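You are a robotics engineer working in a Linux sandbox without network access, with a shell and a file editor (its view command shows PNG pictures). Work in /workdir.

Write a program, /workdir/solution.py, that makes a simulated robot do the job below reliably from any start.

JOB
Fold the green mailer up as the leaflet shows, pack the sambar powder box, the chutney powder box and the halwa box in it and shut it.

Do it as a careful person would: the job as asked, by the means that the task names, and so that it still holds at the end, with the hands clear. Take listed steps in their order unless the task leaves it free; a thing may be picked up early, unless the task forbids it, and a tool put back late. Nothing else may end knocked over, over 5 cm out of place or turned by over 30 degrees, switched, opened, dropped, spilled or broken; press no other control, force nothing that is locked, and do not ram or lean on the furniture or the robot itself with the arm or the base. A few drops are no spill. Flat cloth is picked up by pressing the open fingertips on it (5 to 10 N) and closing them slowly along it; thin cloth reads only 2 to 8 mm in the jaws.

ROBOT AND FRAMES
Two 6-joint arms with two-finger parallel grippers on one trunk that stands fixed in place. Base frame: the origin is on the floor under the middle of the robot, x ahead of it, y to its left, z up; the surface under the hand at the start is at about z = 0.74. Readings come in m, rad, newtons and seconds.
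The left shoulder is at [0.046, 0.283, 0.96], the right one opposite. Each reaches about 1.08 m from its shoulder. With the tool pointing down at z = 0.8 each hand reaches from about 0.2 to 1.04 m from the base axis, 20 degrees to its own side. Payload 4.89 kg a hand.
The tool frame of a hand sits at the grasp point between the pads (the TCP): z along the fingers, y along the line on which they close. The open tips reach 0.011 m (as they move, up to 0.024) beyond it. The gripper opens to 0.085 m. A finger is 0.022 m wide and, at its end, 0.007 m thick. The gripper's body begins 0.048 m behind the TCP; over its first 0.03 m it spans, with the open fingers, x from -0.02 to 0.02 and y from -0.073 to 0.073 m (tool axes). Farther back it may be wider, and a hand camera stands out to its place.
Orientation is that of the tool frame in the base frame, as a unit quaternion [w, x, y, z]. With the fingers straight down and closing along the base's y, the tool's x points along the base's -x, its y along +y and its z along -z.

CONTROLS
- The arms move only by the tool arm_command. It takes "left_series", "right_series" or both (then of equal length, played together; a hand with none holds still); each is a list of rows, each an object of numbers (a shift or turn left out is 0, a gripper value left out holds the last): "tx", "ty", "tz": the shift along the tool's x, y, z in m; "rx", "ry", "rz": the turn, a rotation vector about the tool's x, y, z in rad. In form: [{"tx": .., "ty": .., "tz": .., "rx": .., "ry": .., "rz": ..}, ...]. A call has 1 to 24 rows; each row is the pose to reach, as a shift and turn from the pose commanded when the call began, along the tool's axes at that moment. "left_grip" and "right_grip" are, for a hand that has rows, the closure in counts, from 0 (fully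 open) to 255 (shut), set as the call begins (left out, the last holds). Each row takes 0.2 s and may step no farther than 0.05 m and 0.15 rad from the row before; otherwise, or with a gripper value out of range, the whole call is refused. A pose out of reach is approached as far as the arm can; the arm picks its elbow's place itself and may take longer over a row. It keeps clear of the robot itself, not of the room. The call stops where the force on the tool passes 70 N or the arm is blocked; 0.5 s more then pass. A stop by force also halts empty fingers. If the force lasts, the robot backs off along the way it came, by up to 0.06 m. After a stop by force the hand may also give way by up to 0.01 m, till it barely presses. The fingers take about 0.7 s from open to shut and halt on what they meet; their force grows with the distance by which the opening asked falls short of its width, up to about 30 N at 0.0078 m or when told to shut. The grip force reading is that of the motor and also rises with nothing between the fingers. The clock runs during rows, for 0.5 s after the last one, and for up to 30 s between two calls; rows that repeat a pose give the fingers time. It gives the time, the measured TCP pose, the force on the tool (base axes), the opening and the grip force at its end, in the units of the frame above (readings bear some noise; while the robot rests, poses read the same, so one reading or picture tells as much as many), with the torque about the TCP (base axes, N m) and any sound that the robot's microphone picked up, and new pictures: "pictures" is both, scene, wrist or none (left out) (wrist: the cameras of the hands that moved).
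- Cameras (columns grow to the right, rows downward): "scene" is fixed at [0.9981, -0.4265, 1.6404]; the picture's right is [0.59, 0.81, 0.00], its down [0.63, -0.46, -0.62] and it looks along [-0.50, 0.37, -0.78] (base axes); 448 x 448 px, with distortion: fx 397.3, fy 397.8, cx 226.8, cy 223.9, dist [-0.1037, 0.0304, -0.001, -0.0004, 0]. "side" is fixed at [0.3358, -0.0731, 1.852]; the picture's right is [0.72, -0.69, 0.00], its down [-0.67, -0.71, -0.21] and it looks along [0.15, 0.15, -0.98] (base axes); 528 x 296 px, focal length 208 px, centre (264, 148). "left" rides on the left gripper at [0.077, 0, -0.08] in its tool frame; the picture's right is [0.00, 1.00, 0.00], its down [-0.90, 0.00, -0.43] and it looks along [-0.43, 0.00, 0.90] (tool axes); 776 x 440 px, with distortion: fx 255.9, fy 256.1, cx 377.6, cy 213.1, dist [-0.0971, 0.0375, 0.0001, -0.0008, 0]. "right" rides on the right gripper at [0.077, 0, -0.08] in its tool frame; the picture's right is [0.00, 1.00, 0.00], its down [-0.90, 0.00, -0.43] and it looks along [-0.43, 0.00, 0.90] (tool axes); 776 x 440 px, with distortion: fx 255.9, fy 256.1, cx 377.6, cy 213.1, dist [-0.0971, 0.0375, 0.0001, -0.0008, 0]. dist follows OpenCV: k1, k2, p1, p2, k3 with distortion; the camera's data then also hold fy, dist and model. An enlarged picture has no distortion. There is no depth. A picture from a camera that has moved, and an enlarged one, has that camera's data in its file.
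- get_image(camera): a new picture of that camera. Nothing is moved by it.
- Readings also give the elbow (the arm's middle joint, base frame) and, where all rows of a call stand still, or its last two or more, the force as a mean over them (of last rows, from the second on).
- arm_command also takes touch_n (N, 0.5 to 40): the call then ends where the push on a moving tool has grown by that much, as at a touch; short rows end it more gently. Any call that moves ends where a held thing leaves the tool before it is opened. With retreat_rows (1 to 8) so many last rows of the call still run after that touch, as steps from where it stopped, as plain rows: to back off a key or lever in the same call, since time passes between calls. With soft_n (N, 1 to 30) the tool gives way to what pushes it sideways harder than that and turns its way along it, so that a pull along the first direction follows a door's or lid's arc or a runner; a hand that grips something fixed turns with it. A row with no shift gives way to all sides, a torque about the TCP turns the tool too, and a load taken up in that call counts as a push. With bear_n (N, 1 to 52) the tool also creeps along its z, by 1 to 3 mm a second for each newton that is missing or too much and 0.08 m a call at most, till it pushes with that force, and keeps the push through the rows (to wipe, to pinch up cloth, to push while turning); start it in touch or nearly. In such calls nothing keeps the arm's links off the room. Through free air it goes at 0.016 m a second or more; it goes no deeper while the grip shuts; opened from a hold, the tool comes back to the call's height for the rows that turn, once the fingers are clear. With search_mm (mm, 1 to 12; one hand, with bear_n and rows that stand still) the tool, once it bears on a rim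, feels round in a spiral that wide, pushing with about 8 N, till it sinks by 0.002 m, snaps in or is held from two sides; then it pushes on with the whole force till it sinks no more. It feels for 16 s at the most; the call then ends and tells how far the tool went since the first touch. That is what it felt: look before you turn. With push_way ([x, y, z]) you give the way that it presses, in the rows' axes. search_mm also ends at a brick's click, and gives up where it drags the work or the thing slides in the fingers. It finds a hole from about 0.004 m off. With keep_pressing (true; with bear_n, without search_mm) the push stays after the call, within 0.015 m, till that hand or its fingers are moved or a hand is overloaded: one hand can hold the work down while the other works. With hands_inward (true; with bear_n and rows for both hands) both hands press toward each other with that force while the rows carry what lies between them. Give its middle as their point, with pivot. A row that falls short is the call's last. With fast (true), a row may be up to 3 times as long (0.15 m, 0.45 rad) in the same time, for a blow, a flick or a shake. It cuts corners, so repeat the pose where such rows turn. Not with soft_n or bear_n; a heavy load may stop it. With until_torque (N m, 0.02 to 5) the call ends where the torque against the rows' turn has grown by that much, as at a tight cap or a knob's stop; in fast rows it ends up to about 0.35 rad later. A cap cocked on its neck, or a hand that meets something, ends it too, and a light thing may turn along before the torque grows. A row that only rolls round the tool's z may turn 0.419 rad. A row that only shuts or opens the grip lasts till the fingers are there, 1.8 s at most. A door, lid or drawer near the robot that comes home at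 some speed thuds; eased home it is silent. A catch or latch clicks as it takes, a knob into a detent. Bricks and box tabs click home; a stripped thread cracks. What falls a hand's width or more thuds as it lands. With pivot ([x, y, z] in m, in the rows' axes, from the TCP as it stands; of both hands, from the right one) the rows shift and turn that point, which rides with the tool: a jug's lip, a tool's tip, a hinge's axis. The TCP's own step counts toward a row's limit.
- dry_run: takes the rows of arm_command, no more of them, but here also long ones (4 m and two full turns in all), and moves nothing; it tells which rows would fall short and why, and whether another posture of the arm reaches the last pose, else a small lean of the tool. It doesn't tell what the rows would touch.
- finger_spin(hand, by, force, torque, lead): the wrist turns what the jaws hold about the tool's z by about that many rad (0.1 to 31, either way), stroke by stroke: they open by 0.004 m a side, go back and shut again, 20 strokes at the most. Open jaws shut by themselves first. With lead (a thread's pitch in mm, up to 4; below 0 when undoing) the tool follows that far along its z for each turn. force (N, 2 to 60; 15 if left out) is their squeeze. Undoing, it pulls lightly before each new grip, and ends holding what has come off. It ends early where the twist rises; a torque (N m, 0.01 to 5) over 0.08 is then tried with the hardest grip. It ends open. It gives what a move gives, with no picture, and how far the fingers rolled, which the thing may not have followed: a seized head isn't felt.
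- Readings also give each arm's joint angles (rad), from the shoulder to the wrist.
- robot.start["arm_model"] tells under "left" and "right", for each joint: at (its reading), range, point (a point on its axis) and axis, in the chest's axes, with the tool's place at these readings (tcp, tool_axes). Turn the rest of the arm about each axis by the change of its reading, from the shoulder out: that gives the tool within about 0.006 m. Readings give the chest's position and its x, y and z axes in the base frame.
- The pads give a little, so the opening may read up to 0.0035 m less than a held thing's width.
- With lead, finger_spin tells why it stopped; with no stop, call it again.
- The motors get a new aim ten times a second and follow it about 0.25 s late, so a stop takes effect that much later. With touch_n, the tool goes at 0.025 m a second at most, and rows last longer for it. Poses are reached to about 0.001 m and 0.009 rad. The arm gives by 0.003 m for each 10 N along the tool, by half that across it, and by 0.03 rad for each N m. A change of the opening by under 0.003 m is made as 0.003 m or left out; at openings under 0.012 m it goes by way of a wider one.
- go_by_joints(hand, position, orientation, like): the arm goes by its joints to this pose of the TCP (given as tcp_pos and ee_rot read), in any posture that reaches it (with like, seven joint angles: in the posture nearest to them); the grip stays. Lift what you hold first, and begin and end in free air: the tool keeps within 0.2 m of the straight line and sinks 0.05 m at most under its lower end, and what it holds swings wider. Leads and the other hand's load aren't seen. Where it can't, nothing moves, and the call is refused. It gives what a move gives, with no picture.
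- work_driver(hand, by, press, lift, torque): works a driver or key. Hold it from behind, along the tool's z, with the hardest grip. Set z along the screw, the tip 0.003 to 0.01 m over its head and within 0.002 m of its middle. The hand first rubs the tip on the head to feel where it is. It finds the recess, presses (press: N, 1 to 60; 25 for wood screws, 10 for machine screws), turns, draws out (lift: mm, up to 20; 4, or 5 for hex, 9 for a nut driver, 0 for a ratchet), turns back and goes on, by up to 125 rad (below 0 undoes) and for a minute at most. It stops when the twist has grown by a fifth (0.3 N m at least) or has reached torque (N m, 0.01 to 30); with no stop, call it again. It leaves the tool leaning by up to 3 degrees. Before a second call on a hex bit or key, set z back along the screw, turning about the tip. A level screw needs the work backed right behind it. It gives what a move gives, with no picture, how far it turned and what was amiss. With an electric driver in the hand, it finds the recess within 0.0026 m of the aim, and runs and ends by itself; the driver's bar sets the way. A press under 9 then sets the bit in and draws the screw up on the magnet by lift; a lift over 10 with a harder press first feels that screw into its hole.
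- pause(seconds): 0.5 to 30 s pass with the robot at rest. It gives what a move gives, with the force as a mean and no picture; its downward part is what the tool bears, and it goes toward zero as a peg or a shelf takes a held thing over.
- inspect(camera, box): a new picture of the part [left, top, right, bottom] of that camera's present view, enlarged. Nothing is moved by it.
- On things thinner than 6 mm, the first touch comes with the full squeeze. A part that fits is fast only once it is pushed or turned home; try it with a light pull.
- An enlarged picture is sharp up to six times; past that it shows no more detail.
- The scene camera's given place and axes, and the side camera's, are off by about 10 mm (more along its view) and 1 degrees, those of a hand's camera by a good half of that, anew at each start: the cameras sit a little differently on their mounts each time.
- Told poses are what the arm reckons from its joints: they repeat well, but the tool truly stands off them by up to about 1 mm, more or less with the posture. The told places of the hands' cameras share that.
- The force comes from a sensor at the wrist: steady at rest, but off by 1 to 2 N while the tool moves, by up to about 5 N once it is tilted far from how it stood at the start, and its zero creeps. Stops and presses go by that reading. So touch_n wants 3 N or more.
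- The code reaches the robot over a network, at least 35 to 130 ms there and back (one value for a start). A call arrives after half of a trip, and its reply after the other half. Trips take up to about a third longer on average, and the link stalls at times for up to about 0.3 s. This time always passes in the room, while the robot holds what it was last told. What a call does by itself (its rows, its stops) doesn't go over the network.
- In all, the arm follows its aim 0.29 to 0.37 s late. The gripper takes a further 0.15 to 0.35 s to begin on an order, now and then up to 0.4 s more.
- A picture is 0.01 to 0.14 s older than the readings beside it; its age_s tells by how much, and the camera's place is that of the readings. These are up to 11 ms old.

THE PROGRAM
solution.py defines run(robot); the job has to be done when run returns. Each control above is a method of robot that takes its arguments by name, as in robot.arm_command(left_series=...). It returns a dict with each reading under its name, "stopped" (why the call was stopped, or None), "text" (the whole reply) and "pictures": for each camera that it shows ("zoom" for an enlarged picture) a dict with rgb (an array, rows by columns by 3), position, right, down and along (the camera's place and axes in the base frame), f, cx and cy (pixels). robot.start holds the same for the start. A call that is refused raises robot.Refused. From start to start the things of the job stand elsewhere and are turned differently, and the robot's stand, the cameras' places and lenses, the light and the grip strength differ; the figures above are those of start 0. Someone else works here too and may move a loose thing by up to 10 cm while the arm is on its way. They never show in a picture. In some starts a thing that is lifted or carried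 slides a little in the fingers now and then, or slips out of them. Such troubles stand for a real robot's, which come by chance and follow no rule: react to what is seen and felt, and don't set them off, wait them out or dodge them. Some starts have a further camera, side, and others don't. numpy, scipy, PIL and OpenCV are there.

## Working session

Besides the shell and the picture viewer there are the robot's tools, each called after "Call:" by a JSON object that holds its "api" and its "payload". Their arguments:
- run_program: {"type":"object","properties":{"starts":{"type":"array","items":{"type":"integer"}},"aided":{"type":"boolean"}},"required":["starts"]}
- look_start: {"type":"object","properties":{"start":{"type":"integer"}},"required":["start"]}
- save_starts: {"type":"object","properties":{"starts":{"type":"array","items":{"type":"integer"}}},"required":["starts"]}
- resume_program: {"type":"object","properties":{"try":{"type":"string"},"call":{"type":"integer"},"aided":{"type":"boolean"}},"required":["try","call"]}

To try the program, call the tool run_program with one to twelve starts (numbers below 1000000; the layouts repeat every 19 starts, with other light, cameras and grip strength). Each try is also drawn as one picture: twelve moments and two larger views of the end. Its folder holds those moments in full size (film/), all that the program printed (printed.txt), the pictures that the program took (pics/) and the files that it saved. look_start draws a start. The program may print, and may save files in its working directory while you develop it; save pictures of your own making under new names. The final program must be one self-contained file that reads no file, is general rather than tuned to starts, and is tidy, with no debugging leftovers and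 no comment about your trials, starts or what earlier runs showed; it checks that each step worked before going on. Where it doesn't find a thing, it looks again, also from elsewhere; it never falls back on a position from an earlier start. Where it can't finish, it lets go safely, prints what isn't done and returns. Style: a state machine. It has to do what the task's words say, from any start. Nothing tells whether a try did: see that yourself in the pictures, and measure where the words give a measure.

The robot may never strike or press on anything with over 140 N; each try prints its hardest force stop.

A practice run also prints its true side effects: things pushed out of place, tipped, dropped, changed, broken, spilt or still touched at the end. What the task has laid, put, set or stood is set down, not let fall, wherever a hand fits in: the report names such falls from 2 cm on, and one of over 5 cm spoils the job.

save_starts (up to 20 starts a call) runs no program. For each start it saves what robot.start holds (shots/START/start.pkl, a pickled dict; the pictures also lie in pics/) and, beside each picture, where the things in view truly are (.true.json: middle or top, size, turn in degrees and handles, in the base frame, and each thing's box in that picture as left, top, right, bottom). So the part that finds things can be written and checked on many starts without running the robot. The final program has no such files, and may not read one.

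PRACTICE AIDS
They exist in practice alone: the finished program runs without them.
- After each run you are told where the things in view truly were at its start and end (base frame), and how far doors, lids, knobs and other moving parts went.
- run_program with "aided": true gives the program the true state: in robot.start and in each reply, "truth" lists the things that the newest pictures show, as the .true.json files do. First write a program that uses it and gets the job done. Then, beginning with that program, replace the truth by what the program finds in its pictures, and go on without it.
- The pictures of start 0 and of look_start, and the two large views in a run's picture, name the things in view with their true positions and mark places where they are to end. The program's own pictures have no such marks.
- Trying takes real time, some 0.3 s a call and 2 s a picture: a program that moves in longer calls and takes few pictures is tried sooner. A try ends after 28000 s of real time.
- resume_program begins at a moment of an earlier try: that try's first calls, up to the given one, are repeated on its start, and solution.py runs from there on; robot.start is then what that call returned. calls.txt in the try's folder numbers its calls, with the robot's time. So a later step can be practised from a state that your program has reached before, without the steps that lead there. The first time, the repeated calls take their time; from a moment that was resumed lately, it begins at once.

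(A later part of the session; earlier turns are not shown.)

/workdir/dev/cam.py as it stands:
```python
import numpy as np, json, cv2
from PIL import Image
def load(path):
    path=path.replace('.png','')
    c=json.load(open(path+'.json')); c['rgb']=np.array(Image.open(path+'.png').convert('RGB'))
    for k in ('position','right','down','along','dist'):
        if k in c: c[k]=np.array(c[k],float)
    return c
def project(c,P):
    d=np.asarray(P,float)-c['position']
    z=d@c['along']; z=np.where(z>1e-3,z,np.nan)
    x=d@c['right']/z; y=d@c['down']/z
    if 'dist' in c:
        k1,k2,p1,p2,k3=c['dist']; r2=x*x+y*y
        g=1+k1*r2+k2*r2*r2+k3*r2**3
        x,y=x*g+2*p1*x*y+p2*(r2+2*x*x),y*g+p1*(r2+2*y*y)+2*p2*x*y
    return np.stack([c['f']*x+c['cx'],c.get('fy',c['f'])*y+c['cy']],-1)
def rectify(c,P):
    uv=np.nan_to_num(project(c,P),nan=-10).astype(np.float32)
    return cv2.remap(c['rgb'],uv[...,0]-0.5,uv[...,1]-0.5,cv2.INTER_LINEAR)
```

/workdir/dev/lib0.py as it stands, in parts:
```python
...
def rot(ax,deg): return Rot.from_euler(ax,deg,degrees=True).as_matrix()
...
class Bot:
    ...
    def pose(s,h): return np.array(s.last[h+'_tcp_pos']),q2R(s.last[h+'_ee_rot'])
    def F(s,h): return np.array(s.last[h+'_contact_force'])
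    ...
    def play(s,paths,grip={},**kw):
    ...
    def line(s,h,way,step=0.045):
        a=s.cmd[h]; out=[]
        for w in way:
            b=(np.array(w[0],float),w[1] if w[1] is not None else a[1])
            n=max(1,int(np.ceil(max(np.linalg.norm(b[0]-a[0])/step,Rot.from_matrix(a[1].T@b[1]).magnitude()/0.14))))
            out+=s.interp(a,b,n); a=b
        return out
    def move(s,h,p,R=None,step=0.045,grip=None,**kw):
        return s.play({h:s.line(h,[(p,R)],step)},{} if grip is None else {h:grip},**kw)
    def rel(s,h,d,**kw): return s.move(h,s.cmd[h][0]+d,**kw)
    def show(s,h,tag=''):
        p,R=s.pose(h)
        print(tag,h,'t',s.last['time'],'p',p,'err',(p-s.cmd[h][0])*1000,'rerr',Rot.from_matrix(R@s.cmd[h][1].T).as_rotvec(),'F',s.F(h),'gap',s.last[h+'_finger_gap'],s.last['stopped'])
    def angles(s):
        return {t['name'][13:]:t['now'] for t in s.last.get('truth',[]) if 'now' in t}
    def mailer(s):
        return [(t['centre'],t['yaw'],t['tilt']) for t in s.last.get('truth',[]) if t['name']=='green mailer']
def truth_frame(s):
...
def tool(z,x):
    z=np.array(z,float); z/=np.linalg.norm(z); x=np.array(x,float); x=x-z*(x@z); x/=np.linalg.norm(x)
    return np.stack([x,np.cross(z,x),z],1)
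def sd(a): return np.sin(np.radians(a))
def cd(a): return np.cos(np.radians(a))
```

```bash
cd /workdir/runs/007_start9; cut -c1-200 printed.txt
```

```text
 left t 9.5 p [0.6032 0.0017 0.7568] err [-0.1  0.2 10.4] rerr [-0.0007 -0.0039 -0.002 ] F [-7.4  1.8 28. ] gap 0.0858 None
[-128.    0.] tip [  31.1 -127.5    0.4] F [-0.3 -0.   0.1] L [ 0.1 -7.3 27.8] -0.0 [([0.572, 0.027, 0.741], -99.0, 0)] 
[-120.    0.] tip [  31.4 -122.4   -0.6] F [ 0.3 -6.5  1.3] L [ 0.7 -4.8 27.8] -0.0 [([0.573, 0.027, 0.741], -99.0, 0)] 
[-116.    0.] tip [  31.4 -120.5   -0.9] F [  0.7 -11.    0.9] L [ 2.1  1.5 24.6] -0.0 [([0.575, 0.026, 0.741], -99.0, 0)] 
[-113.    0.] tip [  31.6 -117.9   -0.8] F [  0.3 -14.    0.9] L [ 1.3  5.  22.9] -0.0 [([0.577, 0.026, 0.741], -99.0, 0)] 
[-112.3    3. ] tip [  31.9 -117.6    1.3] F [  0.5 -14.2  -0.5] L [ 1.5  5.7 22.5] 1.8 [([0.578, 0.026, 0.741], -99.0, 0)] 
[-112.1    6. ] tip [  31.7 -117.2    3.9] F [  1.  -14.   -1.1] L [ 1.5  5.8 22.3] 4.3 [([0.578, 0.026, 0.741], -99.0, 0)] 
[-111.6    9. ] tip [  32.2 -116.8    7.1] F [  0.5 -14.   -1. ] L [ 1.5  6.8 22.3] 7.1 [([0.578, 0.026, 0.741], -99.0, 0)] 
[-111.   12.] tip [  31.9 -116.    10. ] F [  0.2 -13.3  -1.1] L [ 1.7  7.2 22.1] 9.9 [([0.578, 0.026, 0.741], -99.0, 0)] 
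[-109.9   16. ] tip [  31.8 -115.    13.8] F [  0.2 -15.   -1.3] L [ 1.9  7.8 22.1] 13.3 [([0.578, 0.026, 0.742], -99.0, 0)] 
[-108.4   20. ] tip [  31.8 -113.9   18. ] F [  1.3 -13.9  -1.3] L [ 1.7  8.  22.3] 17.0 [([0.578, 0.026, 0.742], -99.0, 0)] 
[-105   23] tip [  31.9 -110.9   21.3] F [  2.6 -15.8   0. ] L [ 1.4  7.4 21.2] 19.8 [([0.58, 0.026, 0.741], -98.0, 0)] 
[-100   25] tip [  30.4 -100.7   24.9] F [-0.1 -0.1  0.1] L [ 1.3  7.9 20. ] 3.3 [([0.584, 0.025, 0.741], -98.0, 0)] 
[-95  28] tip [ 30.7 -95.3  28.1] F [-0.4 -0.3 -0.2] L [ 1.2  7.6 20.4] 3.3 [([0.584, 0.025, 0.741], -98.0, 0)] 
[-90  30] tip [ 31.  -90.1  30.3] F [ 0.  -0.2 -0.2] L [ 0.9  7.4 20.3] 3.3 [([0.584, 0.025, 0.741], -98.0, 0)] 
[-95  28] tip [ 30.7 -95.7  28.4] F [-0.2  0.2  0.4] L [ 1.2  7.4 20.2] 3.3 [([0.584, 0.025, 0.741], -98.0, 0)] 
[-100   25] tip [  30.5 -100.1   25.2] F [-0.3  0.2  0. ] L [ 1.   7.3 20.3] 3.3 [([0.584, 0.025, 0.741], -98.0, 0)] 
[-105   22] tip [  30.6 -105.3   21.8] F [-0.3 -0.1  0. ] L [ 1.   7.3 20.3] 3.3 [([0.584, 0.025, 0.741], -98.0, 0)] 
[-115   20] tip [  30.3 -115.1   19.9] F [0.1 0.1 0. ] L [ 1.2  7.1 20. ] 3.3 [([0.584, 0.025, 0.741], -98.0, 0)] 
[-130   20] tip [  30.7 -130.8   20.2] F [-0.   0.1  0.2] L [ 1.2  7.2 19.9] 3.3 [([0.584, 0.025, 0.741], -98.0, 0)] 
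0 tip [  30.7 -130.7   20.2] F [-0.1  0.4  0. ] L [ 1.1  6.6 20.5] 3.3 [([0.584, 0.025, 0.741], -98.0, 0)] 
[-120    5] tip [  30.7 -120.6    5.1] F [-0.4 -0.3  0.3] L [ 1.   6.2 20.8] 3.3 [([0.584, 0.025, 0.741], -98.0, 0)] 
[-105   15] tip [  30.5 -105.9   15.4] F [-0.2  0.1  0.2] L [ 0.9  6.5 20.7] 3.3 [([0.584, 0.025, 0.741], -98.0, 0)] 
[-90  25] tip [ 30.6 -90.1  25.5] F [-0.4  0.  -0.2] L [ 1.   6.2 20.7] 3.3 [([0.584, 0.025, 0.741], -98.0, 0)] 
[-80  30] tip [ 30.9 -80.8  29.9] F [-0.4 -0.2 -0.1] L [ 1.1  6.2 20.8] 3.3 [([0.584, 0.025, 0.741], -98.0, 0)] 
[-70  35] tip [ 30.6 -70.5  35.3] F [-0.1 -0.   0.2] L [ 1.1  6.4 20.8] 3.3 [([0.584, 0.025, 0.741], -98.0, 0)] 
[-62  35] tip [ 30.7 -62.8  35.3] F [-0.5 -0.1  0. ] L [ 1.2  5.9 20.7] 3.3 [([0.584, 0.025, 0.741], -98.0, 0)] 
[-70  35] tip [ 30.6 -70.7  34.8] F [-0.3  0.2 -0.1] L [ 1.2  6.2 20.6] 3.3 [([0.584, 0.025, 0.741], -98.0, 0)] 
[-80  35] tip [ 30.8 -80.   34.7] F [-0.8  0.3  0.2] L [ 1.4  6.  20.6] 3.3 [([0.584, 0.025, 0.741], -98.0, 0)] 
[-90  35] tip [ 30.5 -90.2  35.1] F [-0.3  0.2 -0.1] L [ 1.1  5.9 20.4] 3.3 [([0.583, 0.025, 0.741], -98.0, 0)] 
[-100   35] tip [  30.1 -100.2   35.1] F [-0.4  0.2  0.2] L [ 1.1  5.7 20.5] 3.3 [([0.583, 0.025, 0.741], -98.0, 0)] 
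[-120   35] tip [  30.6 -120.5   35.5] F [-0.2  0.1  0.1] L [ 1.   5.9 20.3] 3.3 [([0.583, 0.025, 0.741], -98.0, 0)] 
0 tip [  30.6 -120.5   35.4] F [-0.2 -0.1 -0.1] L [ 1.2  5.8 20.9] 3.3 [([0.583, 0.025, 0.741], -98.0, 0)] 
[-120   10] tip [  30.8 -120.7   10.4] F [-0.4 -0.2  0.2] L [ 1.4  5.4 21.1] 3.3 [([0.583, 0.025, 0.741], -98.0, 0)] 
[-90  25] tip [ 30.4 -90.3  25.4] F [-0.2  0.3  0.3] L [ 1.3  5.3 21. ] 3.3 [([0.583, 0.025, 0.741], -98.0, 0)] 
[-62  35] tip [ 31.  -62.5  35.2] F [-0.2 -0.  -0.1] L [ 1.3  5.4 20.8] 3.3 [([0.583, 0.025, 0.741], -98.0, 0)] 
[-45  35] tip [ 31.  -45.5  35.5] F [-0.2 -0.1  0. ] L [ 1.3  5.  21.2] 3.3 [([0.583, 0.025, 0.741], -98.0, 0)] 
[-30  35] tip [ 30.6 -34.9  35.1] F [-0.3  0.1  0.2] L [ 1.3  5.  20.9] 3.3 [([0.583, 0.025, 0.741], -98.0, 0)] 
[-45  35] tip [ 31.1 -49.9  35.1] F [-0.3  0.4  0.3] L [ 1.4  5.3 20.9] 3.3 [([0.583, 0.025, 0.741], -98.0, 0)] 
[-60  35] tip [ 30.9 -64.9  35.8] F [-0.5  0.   0.2] L [ 1.5  5.1 20.6] 3.3 [([0.583, 0.025, 0.741], -98.0, 0)] 
[-70  35] tip [ 30.8 -75.4  34.8] F [-0.5  0.5  0.2] L [ 1.2  4.7 20.5] 3.3 [([0.583, 0.025, 0.741], -98.0, 0)] 
[-80  35] tip [ 30.6 -85.   35.1] F [-0.3  0.5  0. ] L [ 1.2  5.  20.6] 3.3 [([0.583, 0.025, 0.741], -98.0, 0)] 
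[-90  35] tip [ 30.3 -95.3  35.4] F [-0.6  0.2 -0.1] L [ 1.4  4.7 21.1] 3.3 [([0.583, 0.025, 0.741], -98.0, 0)] 
[-120   35] tip [  30.8 -125.3   35.8] F [-0.5  0.4  0. ] L [ 0.8  5.  20.2] 3.4 [([0.583, 0.025, 0.741], -98.0, 0)] 
0 tip [  30.8 -125.4   35.7] F [-0.5  0.4  0.2] L [ 1.   4.6 20.9] 3.4 [([0.583, 0.025, 0.741], -98.0, 0)] 
0 tip [  30.8 -125.4   35.7] F [-0.5  0.4  0.6] L [ 1.2  4.1 21. ] 3.4 [([0.583, 0.025, 0.741], -98.0, 0)] 
81.91195964813232
```

```bash
cd /workdir; python3 - <<'EOF'
import sys; sys.path.insert(0,'dev')
from cam import *
from lib0 import *
o,M=truth_frame({'truth':json.load(open('runs/003_start6/t.json'))})
print(o,np.degrees(np.arctan2(M[1,0],M[0,0])))
S=3.5
xs=np.arange(-20,255,1/S); ys=np.arange(310,-135,-1/S)
X,Y=np.meshgrid(xs,ys); P=np.stack([X,Y,0*X+3],-1)/1000@M.T+o
out=np.zeros(X.shape+(3,),np.uint8)
for n in (11,12,13):
    im=rectify(load(f'runs/003_start6/pics/0{n}_zoom'),P)
    m=cv2.erode((im.sum(2)>0).astype(np.uint8),np.ones((5,5)))>0; out[m]=im[m]
for x in range(0,255,20):
    c=int((x+20)*S); out[::6,c]=(255,255,255); cv2.putText(out,str(x),(c,12),0,0.4,(0,0,255))
for y in range(-120,310,20):
    r=int((310-y)*S); out[r,::6]=(255,255,255); cv2.putText(out,str(y),(0,r),0,0.4,(0,0,255))
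Image.fromarray(out).save('/tmp/a.png')
EOF
```

```text
[0.4872 0.069  0.74  ] -173.4574300220508
```

View /tmp/a.png

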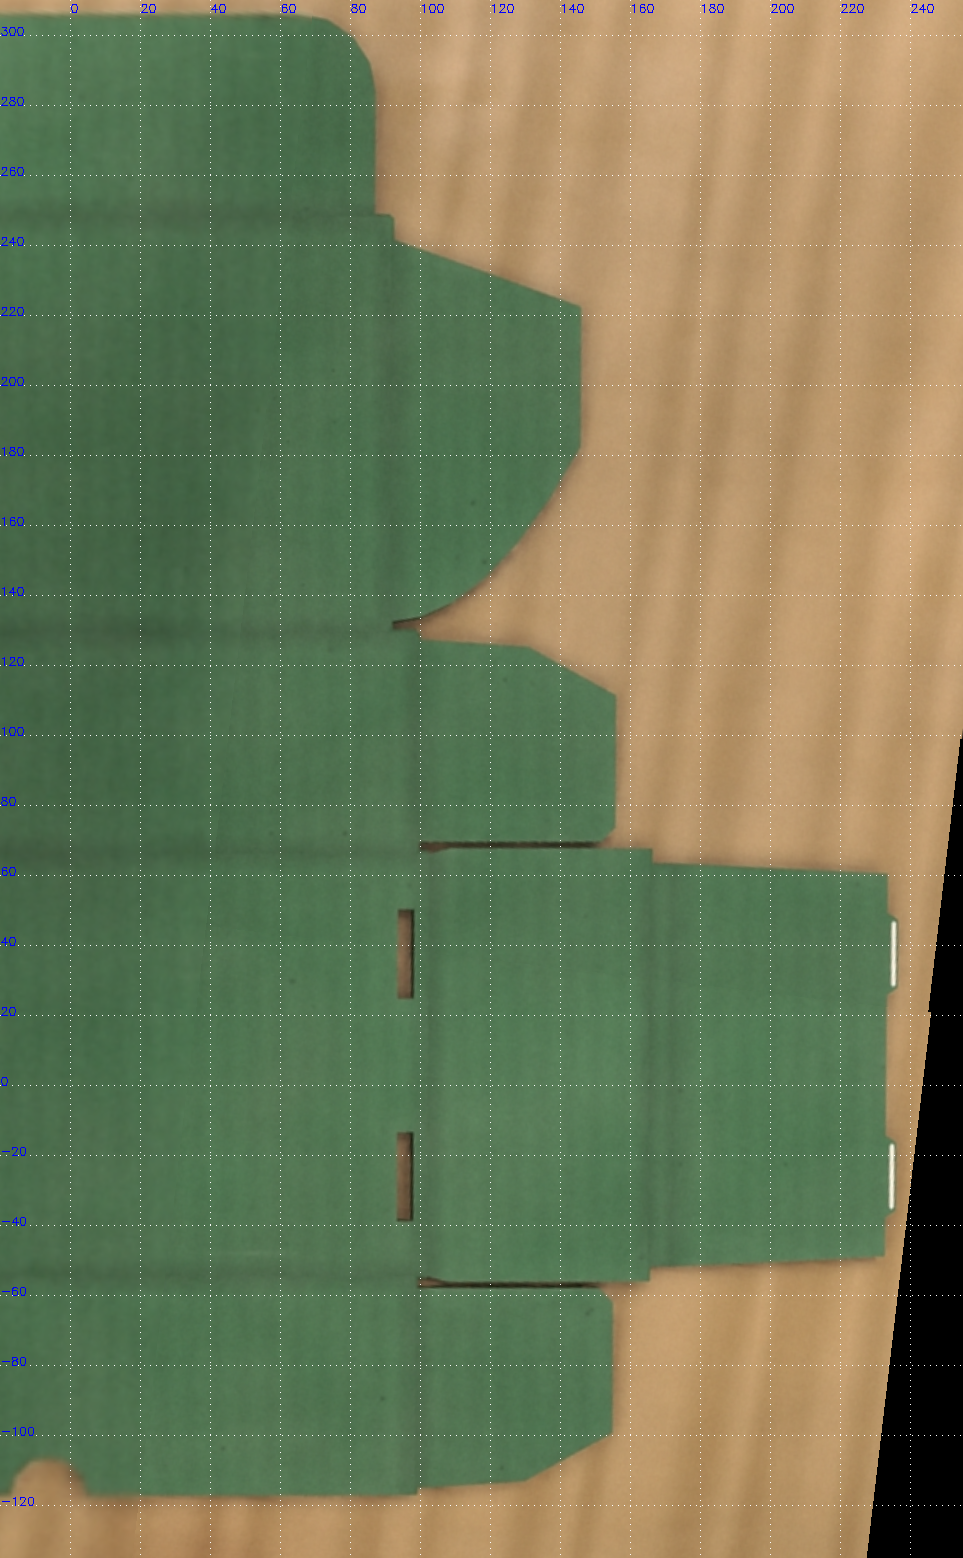

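```bash
cd /workdir; cat > solution.py <<'EOF'
import sys; sys.path.insert(0,'/workdir/dev')
from lib0 import *
def run(robot):
    b=Bot(robot); t0=time.time()
    o,M=truth_frame(robot.start)
    def P(p,R,off=(0,0,24)):
        R=M@R; return o+M@np.array(p)/1000-R@np.array(off)/1000,R
    def log(tag=''):
        p,R=b.pose('right'); q=M.T@(p+R@[-0.011,0,0.024]-o)*1000
        a=b.angles().get('front wall'); F=M.T@b.F('right')
        t=M.T@np.array(b.last['right_ft_torque'])+np.cross(M.T@(p-o)-[0,-0.0604,0.0015],F)
        print(np.round(tag,1),'tip',q.round(1),'F',F.round(1),'L',(M.T@b.F('left')).round(1),a,'M',t[0].round(3),b.mailer(),b.last['stopped'] or '')
    RL=tool([0,-sd(25),-cd(25)],[0,1,0])
    b.play({'left':b.line('left',[P([0,40,160],tool([0,0,-1],[-1,0,0])),P([-20,50,100],RL),P([-20,50,20],RL,(11,0,11))])},{'left':0})
    b.move('left',*P([-20,50,1],RL,(11,0,11)),touch_n=4)
    b.rel('left',M@[0,-0.004,-0.011]); b.show('left')
    RR=tool([0,0,-1],[0,-1,0])
    X=25
    def go(y,z): b.move('right',*P([X,y,z],RR,(-11,0,24))); log((y,z))
    b.move('right',*P([X,-128,60],RR,(-11,0,24)),grip=255)
    go(-128,0.0)
    go(-115,0.0)
    pts=[P([X,-60.4-63*cd(a)-1.3*sd(a)+8.5,1.5+63*sd(a)-1.3*cd(a)-a/30],RR,(-11,0,24)) for a in range(5,56,5)]
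    b.play({'right':b.line('right',pts)}); log(55)
    go(-104,51); go(-125,45); go(-125,20)
    for y,z in ((-110,20),(-105,26),(-100,32),(-90,40),(-80,46),(-70,50),(-62,50),(-66,50),(-70,50),(-75,50),(-80,50),(-85,50),(-95,50)): go(y,z)
    b.last=robot.pause(seconds=3); log(0)
    for y,z in ((-70,50),(-62,50),(-52,50),(-45,50)): go(y,z)
    b.last=robot.pause(seconds=10); log(0)
    for y,z in ((-50,50),(-55,50),(-60,50),(-70,50)): go(y,z)
    b.last=robot.pause(seconds=10); log(0)
    for y,z in ((-45,50),(-38,45),(-30,40),(-22,35),(-18,28),(-22,35),(-30,40),(-45,50),(-60,50)): go(y,z)
    b.last=robot.pause(seconds=10); log(0)
    print(time.time()-t0)
EOF
```

```text
(no output)
```

Call:
{"api": "run_program", "payload": {"starts": [9], "aided": true}}

```text
start 9: the program ran to its end; ended at 83 s after 45 calls; force stops 0; side effects: parcel is still touched; picture: runs/008_start9/film.png
truly, at the start (base frame, m): green mailer middle [0.572, 0.027, 0.741], turned -99.0 degrees; sambar powder box middle [0.634, 0.425, 0.75], turned 13.0 degrees; green mailer inside top [0.576, 0.027, 0.743], turned -99.0 degrees; chutney powder box middle [0.406, 0.319, 0.75], turned -33.0 degrees; halwa box middle [0.499, -0.309, 0.75], turned -58.0 degrees; green mailer right outer wall middle [0.55, -0.111, 0.741], turned to -0.0 degrees (shut 90.0, open 0.0); green mailer left inner wall middle [0.605, 0.234, 0.741], turned to 0.0 degrees (shut 90.0, open 0.0); green mailer right wall top middle [0.545, -0.145, 0.741], turned to 0.0 degrees (shut 90.0, open 0.0); green mailer right inner wall middle [0.539, -0.179, 0.741], turned to 0.0 degrees (shut 90.0, open 0.0); green mailer right front ear middle [0.462, -0.089, 0.741], turned to -0.0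 degrees (shut 90.0, open 0.0); green mailer right back ear middle [0.641, -0.117, 0.741], turned to 0.0 degrees (shut 90.0, open 0.0); green mailer left wall top middle [0.6, 0.2, 0.741], turned to 0.0 degrees (shut 90.0, open 0.0); green mailer front wall middle [0.482, 0.042, 0.741], turned to 0.0 degrees (shut 90.0, open 0.0); green mailer back wall middle [0.663, 0.013, 0.741], turned to -0.0 degrees (shut 90.0, open 0.0); green mailer left outer wall middle [0.594, 0.165, 0.741], turned to -0.0 degrees (shut 90.0, open 0.0); green mailer left front ear middle [0.503, 0.172, 0.741], turned to -0.0 degrees (shut 90.0, open 0.0)
truly, at the end (base frame, m): green mailer middle [0.574, 0.026, 0.741], turned -98.0 degrees; sambar powder box middle [0.634, 0.425, 0.75], turned 13.0 degrees; green mailer inside top [0.578, 0.026, 0.743], turned -98.0 degrees; chutney powder box middle [0.406, 0.319, 0.75], turned -33.0 degrees; halwa box middle [0.499, -0.309, 0.75], turned -58.0 degrees; green mailer back wall middle [0.666, 0.013, 0.741], turned to 0.0 degrees (shut 90.0, open 0.0); green mailer front wall middle [0.491, 0.038, 0.762], turned to 41.7 degrees (shut 90.0, open 0.0); green mailer right front ear middle [0.474, -0.093, 0.762], turned to 0.0 degrees (shut 90.0, open 0.0); green mailer left back ear middle [0.683, 0.144, 0.742], turned to 0.1 degrees (shut 90.0, open 0.0); green mailer left outer wall middle [0.594, 0.165, 0.742], turned to 0.4 degrees (shut 90.0, open 0.0); green mailer lid middle [0.755, 0.001, 0.742], turned to -0.0 degrees (shut 90.0, open 0.0); green mailer right outer wall middle [0.555, -0.112, 0.742], turned to 0.2 degrees (shut 90.0, open 0.0); green mailer right back ear middle [0.646, -0.117, 0.742], turned to 0.1 degrees (shut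 90.0, open 0.0); green mailer left wall top middle [0.599, 0.199, 0.742], turned to -0.0 degrees (shut 90.0, open 0.0); green mailer left front ear middle [0.511, 0.169, 0.762], turned to 0.0 degrees (shut 90.0, open 0.0); green mailer left lid wing middle [0.773, 0.12, 0.742], turned to 0.0 degrees (shut 90.0, open 0.0)
truly, parts that move: green mailer right outer wall turns from 90 (shut) to 0 (open) degrees: -0 at the start, -0 to 0.3 on the way, 0.2 at the end; green mailer left inner wall turns from 90 (shut) to 0 (open) degrees: 0 at the start, 0 to 0 on the way, -0 at the end; green mailer right wall top turns from 90 (shut) to 0 (open) degrees: 0 at the start, 0 to 0 on the way, -0 at the end; green mailer right inner wall turns from 90 (shut) to 0 (open) degrees: 0 at the start, 0 to 0 on the way, 0 at the end; green mailer right front ear turns from 90 (shut) to 0 (open) degrees: -0 at the start, -0 to -0 on the way, 0 at the end; green mailer right back ear turns from 90 (shut) to 0 (open) degrees: 0 at the start, 0 to 0.1 on the way, 0.1 at the end; green mailer left wall top turns from 90 (shut) to 0 (open) degrees: 0 at the start, 0 to 0 on the way, -0 at the end; green mailer front wall turns from 90 (shut) to 0 (open) degrees: 0 at the start, 0 to 85 on the way, 41.7 at the end
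2.9] 41.8 M -0.028 [([0.575, 0.026, 0.741], -98.0, 0)] 
[-70  50] tip [ 25.5 -71.   50.2] F [-0.6  0.  -0.2] L [ 0.8  7.1 23.3] 41.8 M 0.011 [([0.575, 0.026, 0.741], -98.0, 0)] 
[-62  50] tip [ 25.5 -62.4  50.5] F [-0.2 -0.1  0.3] L [ 1.1  7.  23.3] 41.8 M 0.023 [([0.575, 0.026, 0.741], -98.0, 0)] 
[-52  50] tip [ 25.8 -53.   49.9] F [-0.3 -0.1 -0.4] L [ 1.2  7.  23.2] 41.8 M 0.051 [([0.575, 0.026, 0.741], -98.0, 0)] 
[-45  50] tip [ 25.5 -45.4  50.4] F [-0.5 -0.3  0.1] L [ 1.   6.6 23.3] 41.8 M 0.053 [([0.575, 0.026, 0.741], -98.0, 0)] 
0 tip [ 25.7 -45.5  50.3] F [-0.3 -0.4  0.3] L [ 1.1  6.2 23.4] 41.8 M 0.089 [([0.575, 0.026, 0.741], -98.0, 0)] 
[-50  50] tip [ 25.8 -50.1  50.1] F [-0.3  0.4  0.3] L [ 1.2  5.9 23.5] 41.8 M -0.081 [([0.575, 0.026, 0.741], -98.0, 0)] 
[-55  50] tip [ 25.6 -55.8  50.5] F [-0.5  0.3  0.4] L [ 1.1  5.8 23.6] 41.8 M -0.065 [([0.575, 0.026, 0.741], -98.0, 0)] 
[-60  50] tip [ 25.6 -60.7  50. ] F [-0.3  0.4 -0.1] L [ 1.3  5.7 23.5] 41.8 M -0.057 [([0.575, 0.026, 0.741], -98.0, 0)] 
[-70  50] tip [ 25.8 -70.1  50.4] F [-0.2  0.5  0. ] L [ 1.   5.7 23.4] 41.8 M -0.089 [([0.575, 0.026, 0.741], -98.0, 0)] 
0 tip [ 25.8 -70.   50.4] F [-0.3  0.2  0.2] L [ 1.   5.  23.5] 41.8 M -0.034 [([0.575, 0.026, 0.741], -98.0, 0)] 
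[-45  50] tip [ 25.8 -45.4  50. ] F [-0.5  0.1  0.1] L [ 1.1  4.6 24. ] 41.8 M -0.012 [([0.575, 0.026, 0.741], -98.0, 0)] 
[-38  45] tip [ 25.6 -38.6  45.1] F [-0.4  0.   0.1] L [ 1.1  4.6 23.8] 41.8 M 0.001 [([0.575, 0.026, 0.741], -98.0, 0)] 
[-30  40] tip [ 25.4 -30.7  40.3] F [-0.7  0.4  0.4] L [ 1.3  4.7 24. ] 41.8 M -0.069 [([0.575, 0.026, 0.741], -98.0, 0)] 
[-22  35] tip [ 25.7 -22.4  35.2] F [ 0.  -0.1  0.5] L [ 1.   4.4 23.9] 41.8 M 0.052 [([0.575, 0.026, 0.741], -98.0, 0)] 
[-18  28] tip [ 25.8 -18.2  28. ] F [-0.3  0.1  0.3] L [ 1.2  4.6 23.9] 41.8 M 0.026 [([0.574, 0.026, 0.741], -98.0, 0)] 
[-22  35] tip [ 25.7 -22.9  34.8] F [-0.6  0.3  0.4] L [ 1.1  4.9 23.6] 41.8 M -0.044 [([0.574, 0.026, 0.741], -98.0, 0)] 
[-30  40] tip [ 26.  -30.4  40.3] F [-0.3  0.1  0.5] L [ 0.9  5.  23.4] 41.8 M 0.006 [([0.574, 0.026, 0.741], -98.0, 0)] 
[-45  50] tip [ 26.1 -45.   50.4] F [-0.5 -0.1  0.4] L [ 1.4  4.7 23.4] 41.8 M 0.02 [([0.574, 0.026, 0.741], -98.0, 0)] 
[-60  50] tip [ 25.6 -60.7  50.3] F [-0.4  0.4  0.7] L [ 1.1  4.7 23.5] 41.8 M -0.102 [([0.574, 0.026, 0.741], -98.0, 0)] 
0 tip [ 25.5 -60.6  50.5] F [-0.4  0.   0.4] L [ 1.1  4.1 24. ] 41.7 M -0.006 [([0.574, 0.026, 0.741], -98.0, 0)] 
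120.60030555725098
```

```bash
cd /workdir/runs/008_start9; cut -c1-200 printed.txt | head -28
```

```text
 left t 9.5 p [0.6191 0.0399 0.7569] err [ 3.7504 -0.3282 10.5   ] rerr [-0.001  -0.0125  0.0001] F [ 1.6 -1.7 25.2] gap 0.0858 None
[-128.    0.] tip [  25.9 -129.2    0. ] F [0.  0.  0.1] L [ 1.5  2.  24.9] -0.0 M 0.002 [([0.572, 0.027, 0.741], -99.0, 0)] 
[-115.    0.] tip [  26.6 -121.2   -0.1] F [  2.3 -15.    3.3] L [ 1.1  5.4 22.9] -0.0 M -0.194 [([0.574, 0.027, 0.741], -99.0, 0)] 
55 tip [ 26.  -93.6  51.2] F [ 2.9 -8.1  4.9] L [ 0.8  9.5 21.9] 53.0 M 0.174 [([0.576, 0.026, 0.741], -98.0, 0)] 
[-104   51] tip [  26.1 -104.1   51.4] F [-0.5  0.2 -0.1] L [ 1.   8.7 22.6] 22.3 M -0.038 [([0.576, 0.026, 0.741], -98.0, 0)] 
[-125   45] tip [  25.6 -125.3   45.2] F [-0.1  0.2  0. ] L [ 1.   8.5 22.5] 22.3 M -0.04 [([0.576, 0.026, 0.741], -98.0, 0)] 
[-125   20] tip [  25.4 -125.5   20.2] F [-0.3 -0.1 -0.1] L [ 0.8  8.1 22.6] 22.3 M 0.06 [([0.576, 0.026, 0.741], -98.0, 0)] 
[-110   20] tip [  25.7 -115.1   20.8] F [ -0.5 -12.9   4.7] L [ 1.3  9.3 21.7] 23.2 M 0.055 [([0.576, 0.026, 0.741], -98.0, 0)] 
[-105   26] tip [  25.7 -111.2   28.1] F [  0.7 -17.2   7.8] L [ 1.   9.4 21.7] 30.6 M 0.096 [([0.576, 0.026, 0.741], -98.0, 0)] 
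[-100   32] tip [  25.7 -104.8   34. ] F [ -0.1 -12.5   6.6] L [ 0.9  9.6 21.9] 41.3 M 0.244 [([0.576, 0.026, 0.741], -98.0, 0)] 
[-90  40] tip [ 25.2 -93.4  41.5] F [-0.3 -8.5  4.6] L [ 1.1  8.9 22.3] 55.3 M 0.321 [([0.576, 0.026, 0.741], -98.0, 0)] 
[-80  46] tip [ 25.4 -82.2  46.8] F [-0.9 -5.7  2.5] L [ 0.8  8.7 22.8] 67.0 M 0.35 [([0.576, 0.026, 0.741], -98.0, 0)] 
[-70  50] tip [ 25.5 -71.8  50.2] F [-1.5 -4.4  1.9] L [ 0.8  8.3 22.7] 77.2 M 0.282 [([0.576, 0.026, 0.741], -98.0, 0)] 
[-62  50] tip [ 25.6 -63.6  50.2] F [ 0.2 -4.   1.5] L [ 1.   8.3 23. ] 85.0 M 0.32 [([0.576, 0.026, 0.741], -98.0, 0)] 
[-66  50] tip [ 25.7 -67.3  49.7] F [-0.9 -2.4 -1. ] L [ 0.9  8.1 22.5] 81.3 M 0.171 [([0.576, 0.026, 0.742], -98.0, 0)] 
[-70  50] tip [ 26.  -71.1  49.7] F [-0.3 -1.8 -0.8] L [ 1.   8.2 22.6] 77.9 M 0.079 [([0.576, 0.026, 0.742], -98.0, 0)] 
[-75  50] tip [ 26.1 -75.7  49.5] F [ 0.1 -1.6 -1.4] L [ 0.8  8.1 22.6] 73.5 M 0.107 [([0.576, 0.026, 0.742], -98.0, 0)] 
[-80  50] tip [ 26.  -80.5  49.5] F [-0.5 -1.6 -1. ] L [ 1.   7.9 22.8] 68.9 M 0.137 [([0.575, 0.026, 0.742], -98.0, 0)] 
[-85  50] tip [ 26.1 -85.8  49.8] F [ 0.1 -1.4 -0.9] L [ 0.9  7.9 22.5] 63.8 M 0.063 [([0.575, 0.026, 0.742], -98.0, 0)] 
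[-95  50] tip [ 25.9 -95.9  50.3] F [-0.5  0.3 -0.1] L [ 0.9  7.9 22.5] 41.8 M -0.058 [([0.575, 0.026, 0.741], -98.0, 0)] 
0 tip [ 26.  -96.1  50.1] F [-0.3  0.2  0. ] L [ 0.9  6.8 22.9] 41.8 M -0.028 [([0.575, 0.026, 0.741], -98.0, 0)] 
[-70  50] tip [ 25.5 -71.   50.2] F [-0.6  0.  -0.2] L [ 0.8  7.1 23.3] 41.8 M 0.011 [([0.575, 0.026, 0.741], -98.0, 0)] 
[-62  50] tip [ 25.5 -62.4  50.5] F [-0.2 -0.1  0.3] L [ 1.1  7.  23.3] 41.8 M 0.023 [([0.575, 0.026, 0.741], -98.0, 0)] 
[-52  50] tip [ 25.8 -53.   49.9] F [-0.3 -0.1 -0.4] L [ 1.2  7.  23.2] 41.8 M 0.051 [([0.575, 0.026, 0.741], -98.0, 0)] 
[-45  50] tip [ 25.5 -45.4  50.4] F [-0.5 -0.3  0.1] L [ 1.   6.6 23.3] 41.8 M 0.053 [([0.575, 0.026, 0.741], -98.0, 0)] 
0 tip [ 25.7 -45.5  50.3] F [-0.3 -0.4  0.3] L [ 1.1  6.2 23.4] 41.8 M 0.089 [([0.575, 0.026, 0.741], -98.0, 0)] 
[-50  50] tip [ 25.8 -50.1  50.1] F [-0.3  0.4  0.3] L [ 1.2  5.9 23.5] 41.8 M -0.081 [([0.575, 0.026, 0.741], -98.0, 0)] 
[-55  50] tip [ 25.6 -55.8  50.5] F [-0.5  0.3  0.4] L [ 1.1  5.8 23.6] 41.8 M -0.065 [([0.575, 0.026, 0.741], -98.0, 0)] 
```

```bash
cd /workdir; sed -n 20,28p runs/008_start9/calls.txt; cat > solution.py <<'EOF'
import sys; sys.path.insert(0,'/workdir/dev')
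from lib0 import *
def run(robot):
    b=Bot(robot); t0=time.time()
    o,M=np.array([0.575,0.026,0.74]),rot('z',-98.4)
    def P(p,R,off=(0,0,24)):
        R=M@R; return o+M@np.array(p)/1000-R@np.array(off)/1000,R
    def log(tag=''):
        p,R=b.pose('right'); q=M.T@(p+R@[-0.011,0,0.024]-o)*1000
        a=b.angles().get('front wall'); F=M.T@b.F('right')
        print(np.round(tag,1),'tip',q.round(1),'F',F.round(1),a,b.mailer(),(b.last['stopped'] or '')[:80])
    RR=tool([0,0,-1],[0,-1,0])
    X=60
    def go(y,z): b.move('right',*P([X,y,z],RR,(-11,0,24))); log((y,z))
    def arc(a,r=48): return (-60.4-r*cd(a)-1.5*sd(a),1.5+r*sd(a)-1.5*cd(a))
    def goa(*A,r=48):
        b.play({'right':b.line('right',[P([X,*arc(a,r)],RR,(-11,0,24)) for a in A])}); log(A[-1])
    go(-120,55); go(-120,25)
    goa(45,55,65,75,85); goa(60,35)
    goa(45,55,65,75,85); b.last=robot.pause(seconds=20); log(0); goa(60,35)
    goa(45,55,65,75,85,95,105); goa(95);goa(85);goa(75);goa(65);goa(40)
    goa(55,65,75,85,95,105,115,125); goa(115);goa(105);goa(95);goa(85);goa(75);goa(55)
    goa(65,75,85,95,105,115,125,135,145); goa(130,115);goa(100);goa(85,65)
    goa(75,85,95,105,115,125,135,145,155,r=42); goa(165,r=42);goa(172,r=42); goa(150,130,r=42); goa(110); goa(90,70)
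    b.last=robot.pause(seconds=20); log(0)
    print(time.time()-t0)
EOF
```

```text
20 27.8 s arm_command
21 28.7 s arm_command
22 29.6 s arm_command
23 30.6 s arm_command
24 31.5 s arm_command
25 35.1 s pause
26 36.0 s arm_command
27 37.0 s arm_command
28 37.9 s arm_command
```

Call:
{"api": "resume_program", "payload": {"try": "runs/008_start9", "call": 24, "aided": true}}

```text
start 9: the program ran to its end; ended at 109 s after 31 calls; force stops 0; side effects: parcel is still touched; picture: runs/009_start9/film.png
truly, at the start (base frame, m): green mailer middle [0.572, 0.027, 0.741], turned -99.0 degrees; sambar powder box middle [0.634, 0.425, 0.75], turned 13.0 degrees; green mailer inside top [0.576, 0.027, 0.743], turned -99.0 degrees; chutney powder box middle [0.406, 0.319, 0.75], turned -33.0 degrees; halwa box middle [0.499, -0.309, 0.75], turned -58.0 degrees; green mailer right outer wall middle [0.55, -0.111, 0.741], turned to -0.0 degrees (shut 90.0, open 0.0); green mailer left inner wall middle [0.605, 0.234, 0.741], turned to 0.0 degrees (shut 90.0, open 0.0); green mailer right wall top middle [0.545, -0.145, 0.741], turned to 0.0 degrees (shut 90.0, open 0.0); green mailer right inner wall middle [0.539, -0.179, 0.741], turned to 0.0 degrees (shut 90.0, open 0.0); green mailer right front ear middle [0.462, -0.089, 0.741], turned to -0.0 degrees (shut 90.0, open 0.0); green mailer right back ear middle [0.641, -0.117, 0.741], turned to 0.0 degrees (shut 90.0, open 0.0); green mailer left wall top middle [0.6, 0.2, 0.741], turned to 0.0 degrees (shut 90.0, open 0.0); green mailer front wall middle [0.482, 0.042, 0.741], turned to 0.0 degrees (shut 90.0, open 0.0); green mailer back wall middle [0.663, 0.013, 0.741], turned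 to -0.0 degrees (shut 90.0, open 0.0); green mailer left outer wall middle [0.594, 0.165, 0.741], turned to -0.0 degrees (shut 90.0, open 0.0); green mailer left front ear middle [0.503, 0.172, 0.741], turned to -0.0 degrees (shut 90.0, open 0.0)
truly, at the end (base frame, m): green mailer middle [0.574, 0.026, 0.741], turned -98.0 degrees; sambar powder box middle [0.634, 0.425, 0.75], turned 13.0 degrees; green mailer inside top [0.578, 0.026, 0.743], turned -98.0 degrees; chutney powder box middle [0.406, 0.319, 0.75], turned -33.0 degrees; halwa box middle [0.499, -0.309, 0.75], turned -58.0 degrees; green mailer back wall middle [0.666, 0.013, 0.742], turned to 0.0 degrees (shut 90.0, open 0.0); green mailer front wall middle [0.511, 0.035, 0.773], turned to 84.4 degrees (shut 90.0, open 0.0); green mailer right front ear middle [0.479, -0.089, 0.77], turned to -35.1 degrees (shut 90.0, open 0.0); green mailer left back ear middle [0.682, 0.144, 0.742], turned to 0.1 degrees (shut 90.0, open 0.0); green mailer left outer wall middle [0.594, 0.165, 0.742], turned to 0.1 degrees (shut 90.0, open 0.0); green mailer right outer wall middle [0.555, -0.113, 0.742], turned to 0.1 degrees (shut 90.0, open 0.0); green mailer lid middle [0.755, 0.001, 0.742], turned to -0.1 degrees (shut 90.0, open 0.0); green mailer right back ear middle [0.646, -0.117, 0.742], turned to 0.1 degrees (shut 90.0, open 0.0); green mailer left wall top middle [0.598, 0.199, 0.742], turned to -0.0 degrees (shut 90.0, open 0.0); green mailer right wall top middle [0.55, -0.147, 0.742], turned to -0.0 degrees (shut 90.0, open 0.0); green mailer left front ear middle [0.514, 0.163, 0.77], turned to -35.1 degrees (shut 90.0, open 0.0)
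truly, parts that move: green mailer right outer wall turns from 90 (shut) to 0 (open) degrees: -0 at the start, -0 to 0.3 on the way, 0.1 at the end; green mailer left inner wall turns from 90 (shut) to 0 (open) degrees: 0 at the start, 0 to 0 on the way, -0 at the end; green mailer right wall top turns from 90 (shut) to 0 (open) degrees: 0 at the start, 0 to 0 on the way, -0 at the end; green mailer right inner wall turns from 90 (shut) to 0 (open) degrees: 0 at the start, 0 to 0 on the way, -0 at the end; green mailer right front ear turns from 90 (shut) to 0 (open) degrees: -0 at the start, -75 to -0 on the way, -35.1 at the end; green mailer right back ear turns from 90 (shut) to 0 (open) degrees: 0 at the start, 0 to 0.1 on the way, 0.1 at the end; green mailer left wall top turns from 90 (shut) to 0 (open) degrees: 0 at the start, 0 to 0 on the way, -0 at the end; green mailer front wall turns from 90 (shut) to 0 (open) degrees: 0 at the start, 0 to 160.5 on the way, 84.4 at the end
-100.4   27.7] F [ 0.  -0.9  0.5] 51.4 [([0.575, 0.026, 0.741], -98.0, 0)] 
85 tip [ 60.  -66.4  49.3] F [-1.4 -3.1 -0.9] 85.1 [([0.575, 0.026, 0.742], -98.0, 0)] 
0 tip [ 60.4 -66.2  49.3] F [-0.6 -3.  -0.7] 85.4 [([0.575, 0.026, 0.742], -98.0, 0)] 
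35 tip [  59.6 -100.5   27.7] F [-0.3 -0.   0.3] 51.2 [([0.575, 0.026, 0.741], -98.0, 0)] 
105 tip [ 59.9 -50.8  47.8] F [ 0.2 -4.5  0.2] 103.1 [([0.575, 0.026, 0.742], -98.0, 0)] 
95 tip [ 60.1 -57.8  48.9] F [-1.7 -2.2 -0.3] 94.5 [([0.575, 0.026, 0.742], -98.0, 0)] 
85 tip [ 60.  -65.7  49. ] F [-0.7 -1.  -0.4] 86.3 [([0.575, 0.026, 0.742], -98.0, 0)] 
75 tip [ 60.3 -73.8  47.2] F [-0.1 -1.1  0.7] 78.5 [([0.575, 0.026, 0.741], -98.0, 0)] 
65 tip [ 59.6 -82.3  44.4] F [-0.8 -0.4 -0.3] 70.8 [([0.575, 0.026, 0.741], -98.0, 0)] 
40 tip [ 60.  -98.   31.5] F [-0.3  0.3  0.5] 54.4 [([0.575, 0.026, 0.741], -98.0, 0)] 
125 tip [ 59.8 -35.3  42. ] F [-1.6 -3.8  1.6] 122.8 [([0.575, 0.026, 0.741], -98.0, 0)] 
115 tip [ 60.1 -42.4  45.7] F [-1.  -2.1  0.7] 113.5 [([0.575, 0.026, 0.741], -98.0, 0)] 
105 tip [ 60.1 -49.6  48.1] F [ 0.3 -1.8  1.2] 104.4 [([0.575, 0.026, 0.741], -98.0, 0)] 
95 tip [ 59.7 -58.1  49.3] F [-0.4 -1.6 -0.3] 94.4 [([0.575, 0.026, 0.741], -98.0, 0)] 
85 tip [ 59.8 -66.4  48.9] F [-0.7 -0.6  0.8] 85.8 [([0.575, 0.026, 0.741], -98.0, 0)] 
75 tip [ 60.3 -74.8  47. ] F [-0.2 -0.   0.2] 78.0 [([0.575, 0.026, 0.741], -98.0, 0)] 
55 tip [ 60.2 -89.6  39.8] F [-0.3  0.5  0.4] 63.6 [([0.575, 0.026, 0.741], -98.0, 0)] 
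145 tip [ 59.9 -23.9  32.6] F [ 0.6 -7.8  7.9] 139.9 [([0.575, 0.026, 0.741], -98.0, 0)] 
115 tip [ 60.6 -42.   45.4] F [ 0.4 -1.4  0.6] 113.9 [([0.575, 0.026, 0.741], -98.0, 0)] 
100 tip [ 59.5 -54.6  49. ] F [-1.3 -1.2  0.3] 98.5 [([0.575, 0.026, 0.741], -98.0, 0)] 
65 tip [ 60.1 -82.   44. ] F [-0.4  0.5  0.3] 71.1 [([0.575, 0.026, 0.741], -98.0, 0)] 
155 tip [ 59.9 -26.5  26. ] F [  2.8 -12.5  16. ] 144.4 [([0.575, 0.026, 0.741], -98.0, 0)] 
165 tip [ 60.  -23.6  21.8] F [  2.9 -12.5  21.1] 151.2 [([0.575, 0.026, 0.741], -98.0, 0)] 
172 tip [ 59.8 -20.5  15.7] F [ 1.2 -7.6 17.9] 160.5 [([0.575, 0.026, 0.741], -98.0, 0)] 
130 tip [ 60.1 -34.4  34. ] F [-1.3 -1.1  1.5] 129.6 [([0.575, 0.026, 0.741], -98.0, 0)] 
110 tip [ 60.4 -45.7  46.5] F [-0.3 -0.7  0. ] 109.5 [([0.575, 0.026, 0.741], -98.0, 0)] 
70 tip [ 60.  -78.4  45.6] F [-0.4  0.4  0.6] 84.5 [([0.575, 0.026, 0.741], -98.0, 0)] 
0 tip [ 60.  -78.3  45.7] F [-0.4  0.1  0.4] 84.4 [([0.574, 0.026, 0.741], -98.0, 0)] 
99.88502931594849
```

```bash
cd /workdir/runs/; cut -c1-200 $(ls -d * | tail -1)/printed.txt | head -32
```

```text
[-120   55] tip [  59.8 -120.1   55.3] F [-0.4  0.1 -0.2] 41.8 [([0.575, 0.026, 0.741], -98.0, 0)] 
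[-120   25] tip [  59.8 -119.7   25. ] F [-0.2  0.1  0.4] 41.8 [([0.575, 0.026, 0.741], -98.0, 0)] 
85 tip [ 60.2 -66.1  48.9] F [-0.4 -3.1 -0.5] 85.1 [([0.575, 0.026, 0.742], -98.0, 1)] 
35 tip [  60.  -100.4   27.7] F [ 0.  -0.9  0.5] 51.4 [([0.575, 0.026, 0.741], -98.0, 0)] 
85 tip [ 60.  -66.4  49.3] F [-1.4 -3.1 -0.9] 85.1 [([0.575, 0.026, 0.742], -98.0, 0)] 
0 tip [ 60.4 -66.2  49.3] F [-0.6 -3.  -0.7] 85.4 [([0.575, 0.026, 0.742], -98.0, 0)] 
35 tip [  59.6 -100.5   27.7] F [-0.3 -0.   0.3] 51.2 [([0.575, 0.026, 0.741], -98.0, 0)] 
105 tip [ 59.9 -50.8  47.8] F [ 0.2 -4.5  0.2] 103.1 [([0.575, 0.026, 0.742], -98.0, 0)] 
95 tip [ 60.1 -57.8  48.9] F [-1.7 -2.2 -0.3] 94.5 [([0.575, 0.026, 0.742], -98.0, 0)] 
85 tip [ 60.  -65.7  49. ] F [-0.7 -1.  -0.4] 86.3 [([0.575, 0.026, 0.742], -98.0, 0)] 
75 tip [ 60.3 -73.8  47.2] F [-0.1 -1.1  0.7] 78.5 [([0.575, 0.026, 0.741], -98.0, 0)] 
65 tip [ 59.6 -82.3  44.4] F [-0.8 -0.4 -0.3] 70.8 [([0.575, 0.026, 0.741], -98.0, 0)] 
40 tip [ 60.  -98.   31.5] F [-0.3  0.3  0.5] 54.4 [([0.575, 0.026, 0.741], -98.0, 0)] 
125 tip [ 59.8 -35.3  42. ] F [-1.6 -3.8  1.6] 122.8 [([0.575, 0.026, 0.741], -98.0, 0)] 
115 tip [ 60.1 -42.4  45.7] F [-1.  -2.1  0.7] 113.5 [([0.575, 0.026, 0.741], -98.0, 0)] 
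105 tip [ 60.1 -49.6  48.1] F [ 0.3 -1.8  1.2] 104.4 [([0.575, 0.026, 0.741], -98.0, 0)] 
95 tip [ 59.7 -58.1  49.3] F [-0.4 -1.6 -0.3] 94.4 [([0.575, 0.026, 0.741], -98.0, 0)] 
85 tip [ 59.8 -66.4  48.9] F [-0.7 -0.6  0.8] 85.8 [([0.575, 0.026, 0.741], -98.0, 0)] 
75 tip [ 60.3 -74.8  47. ] F [-0.2 -0.   0.2] 78.0 [([0.575, 0.026, 0.741], -98.0, 0)] 
55 tip [ 60.2 -89.6  39.8] F [-0.3  0.5  0.4] 63.6 [([0.575, 0.026, 0.741], -98.0, 0)] 
145 tip [ 59.9 -23.9  32.6] F [ 0.6 -7.8  7.9] 139.9 [([0.575, 0.026, 0.741], -98.0, 0)] 
115 tip [ 60.6 -42.   45.4] F [ 0.4 -1.4  0.6] 113.9 [([0.575, 0.026, 0.741], -98.0, 0)] 
100 tip [ 59.5 -54.6  49. ] F [-1.3 -1.2  0.3] 98.5 [([0.575, 0.026, 0.741], -98.0, 0)] 
65 tip [ 60.1 -82.   44. ] F [-0.4  0.5  0.3] 71.1 [([0.575, 0.026, 0.741], -98.0, 0)] 
155 tip [ 59.9 -26.5  26. ] F [  2.8 -12.5  16. ] 144.4 [([0.575, 0.026, 0.741], -98.0, 0)] 
165 tip [ 60.  -23.6  21.8] F [  2.9 -12.5  21.1] 151.2 [([0.575, 0.026, 0.741], -98.0, 0)] 
172 tip [ 59.8 -20.5  15.7] F [ 1.2 -7.6 17.9] 160.5 [([0.575, 0.026, 0.741], -98.0, 0)] 
130 tip [ 60.1 -34.4  34. ] F [-1.3 -1.1  1.5] 129.6 [([0.575, 0.026, 0.741], -98.0, 0)] 
110 tip [ 60.4 -45.7  46.5] F [-0.3 -0.7  0. ] 109.5 [([0.575, 0.026, 0.741], -98.0, 0)] 
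70 tip [ 60.  -78.4  45.6] F [-0.4  0.4  0.6] 84.5 [([0.575, 0.026, 0.741], -98.0, 0)] 
0 tip [ 60.  -78.3  45.7] F [-0.4  0.1  0.4] 84.4 [([0.574, 0.026, 0.741], -98.0, 0)] 
99.88502931594849
```

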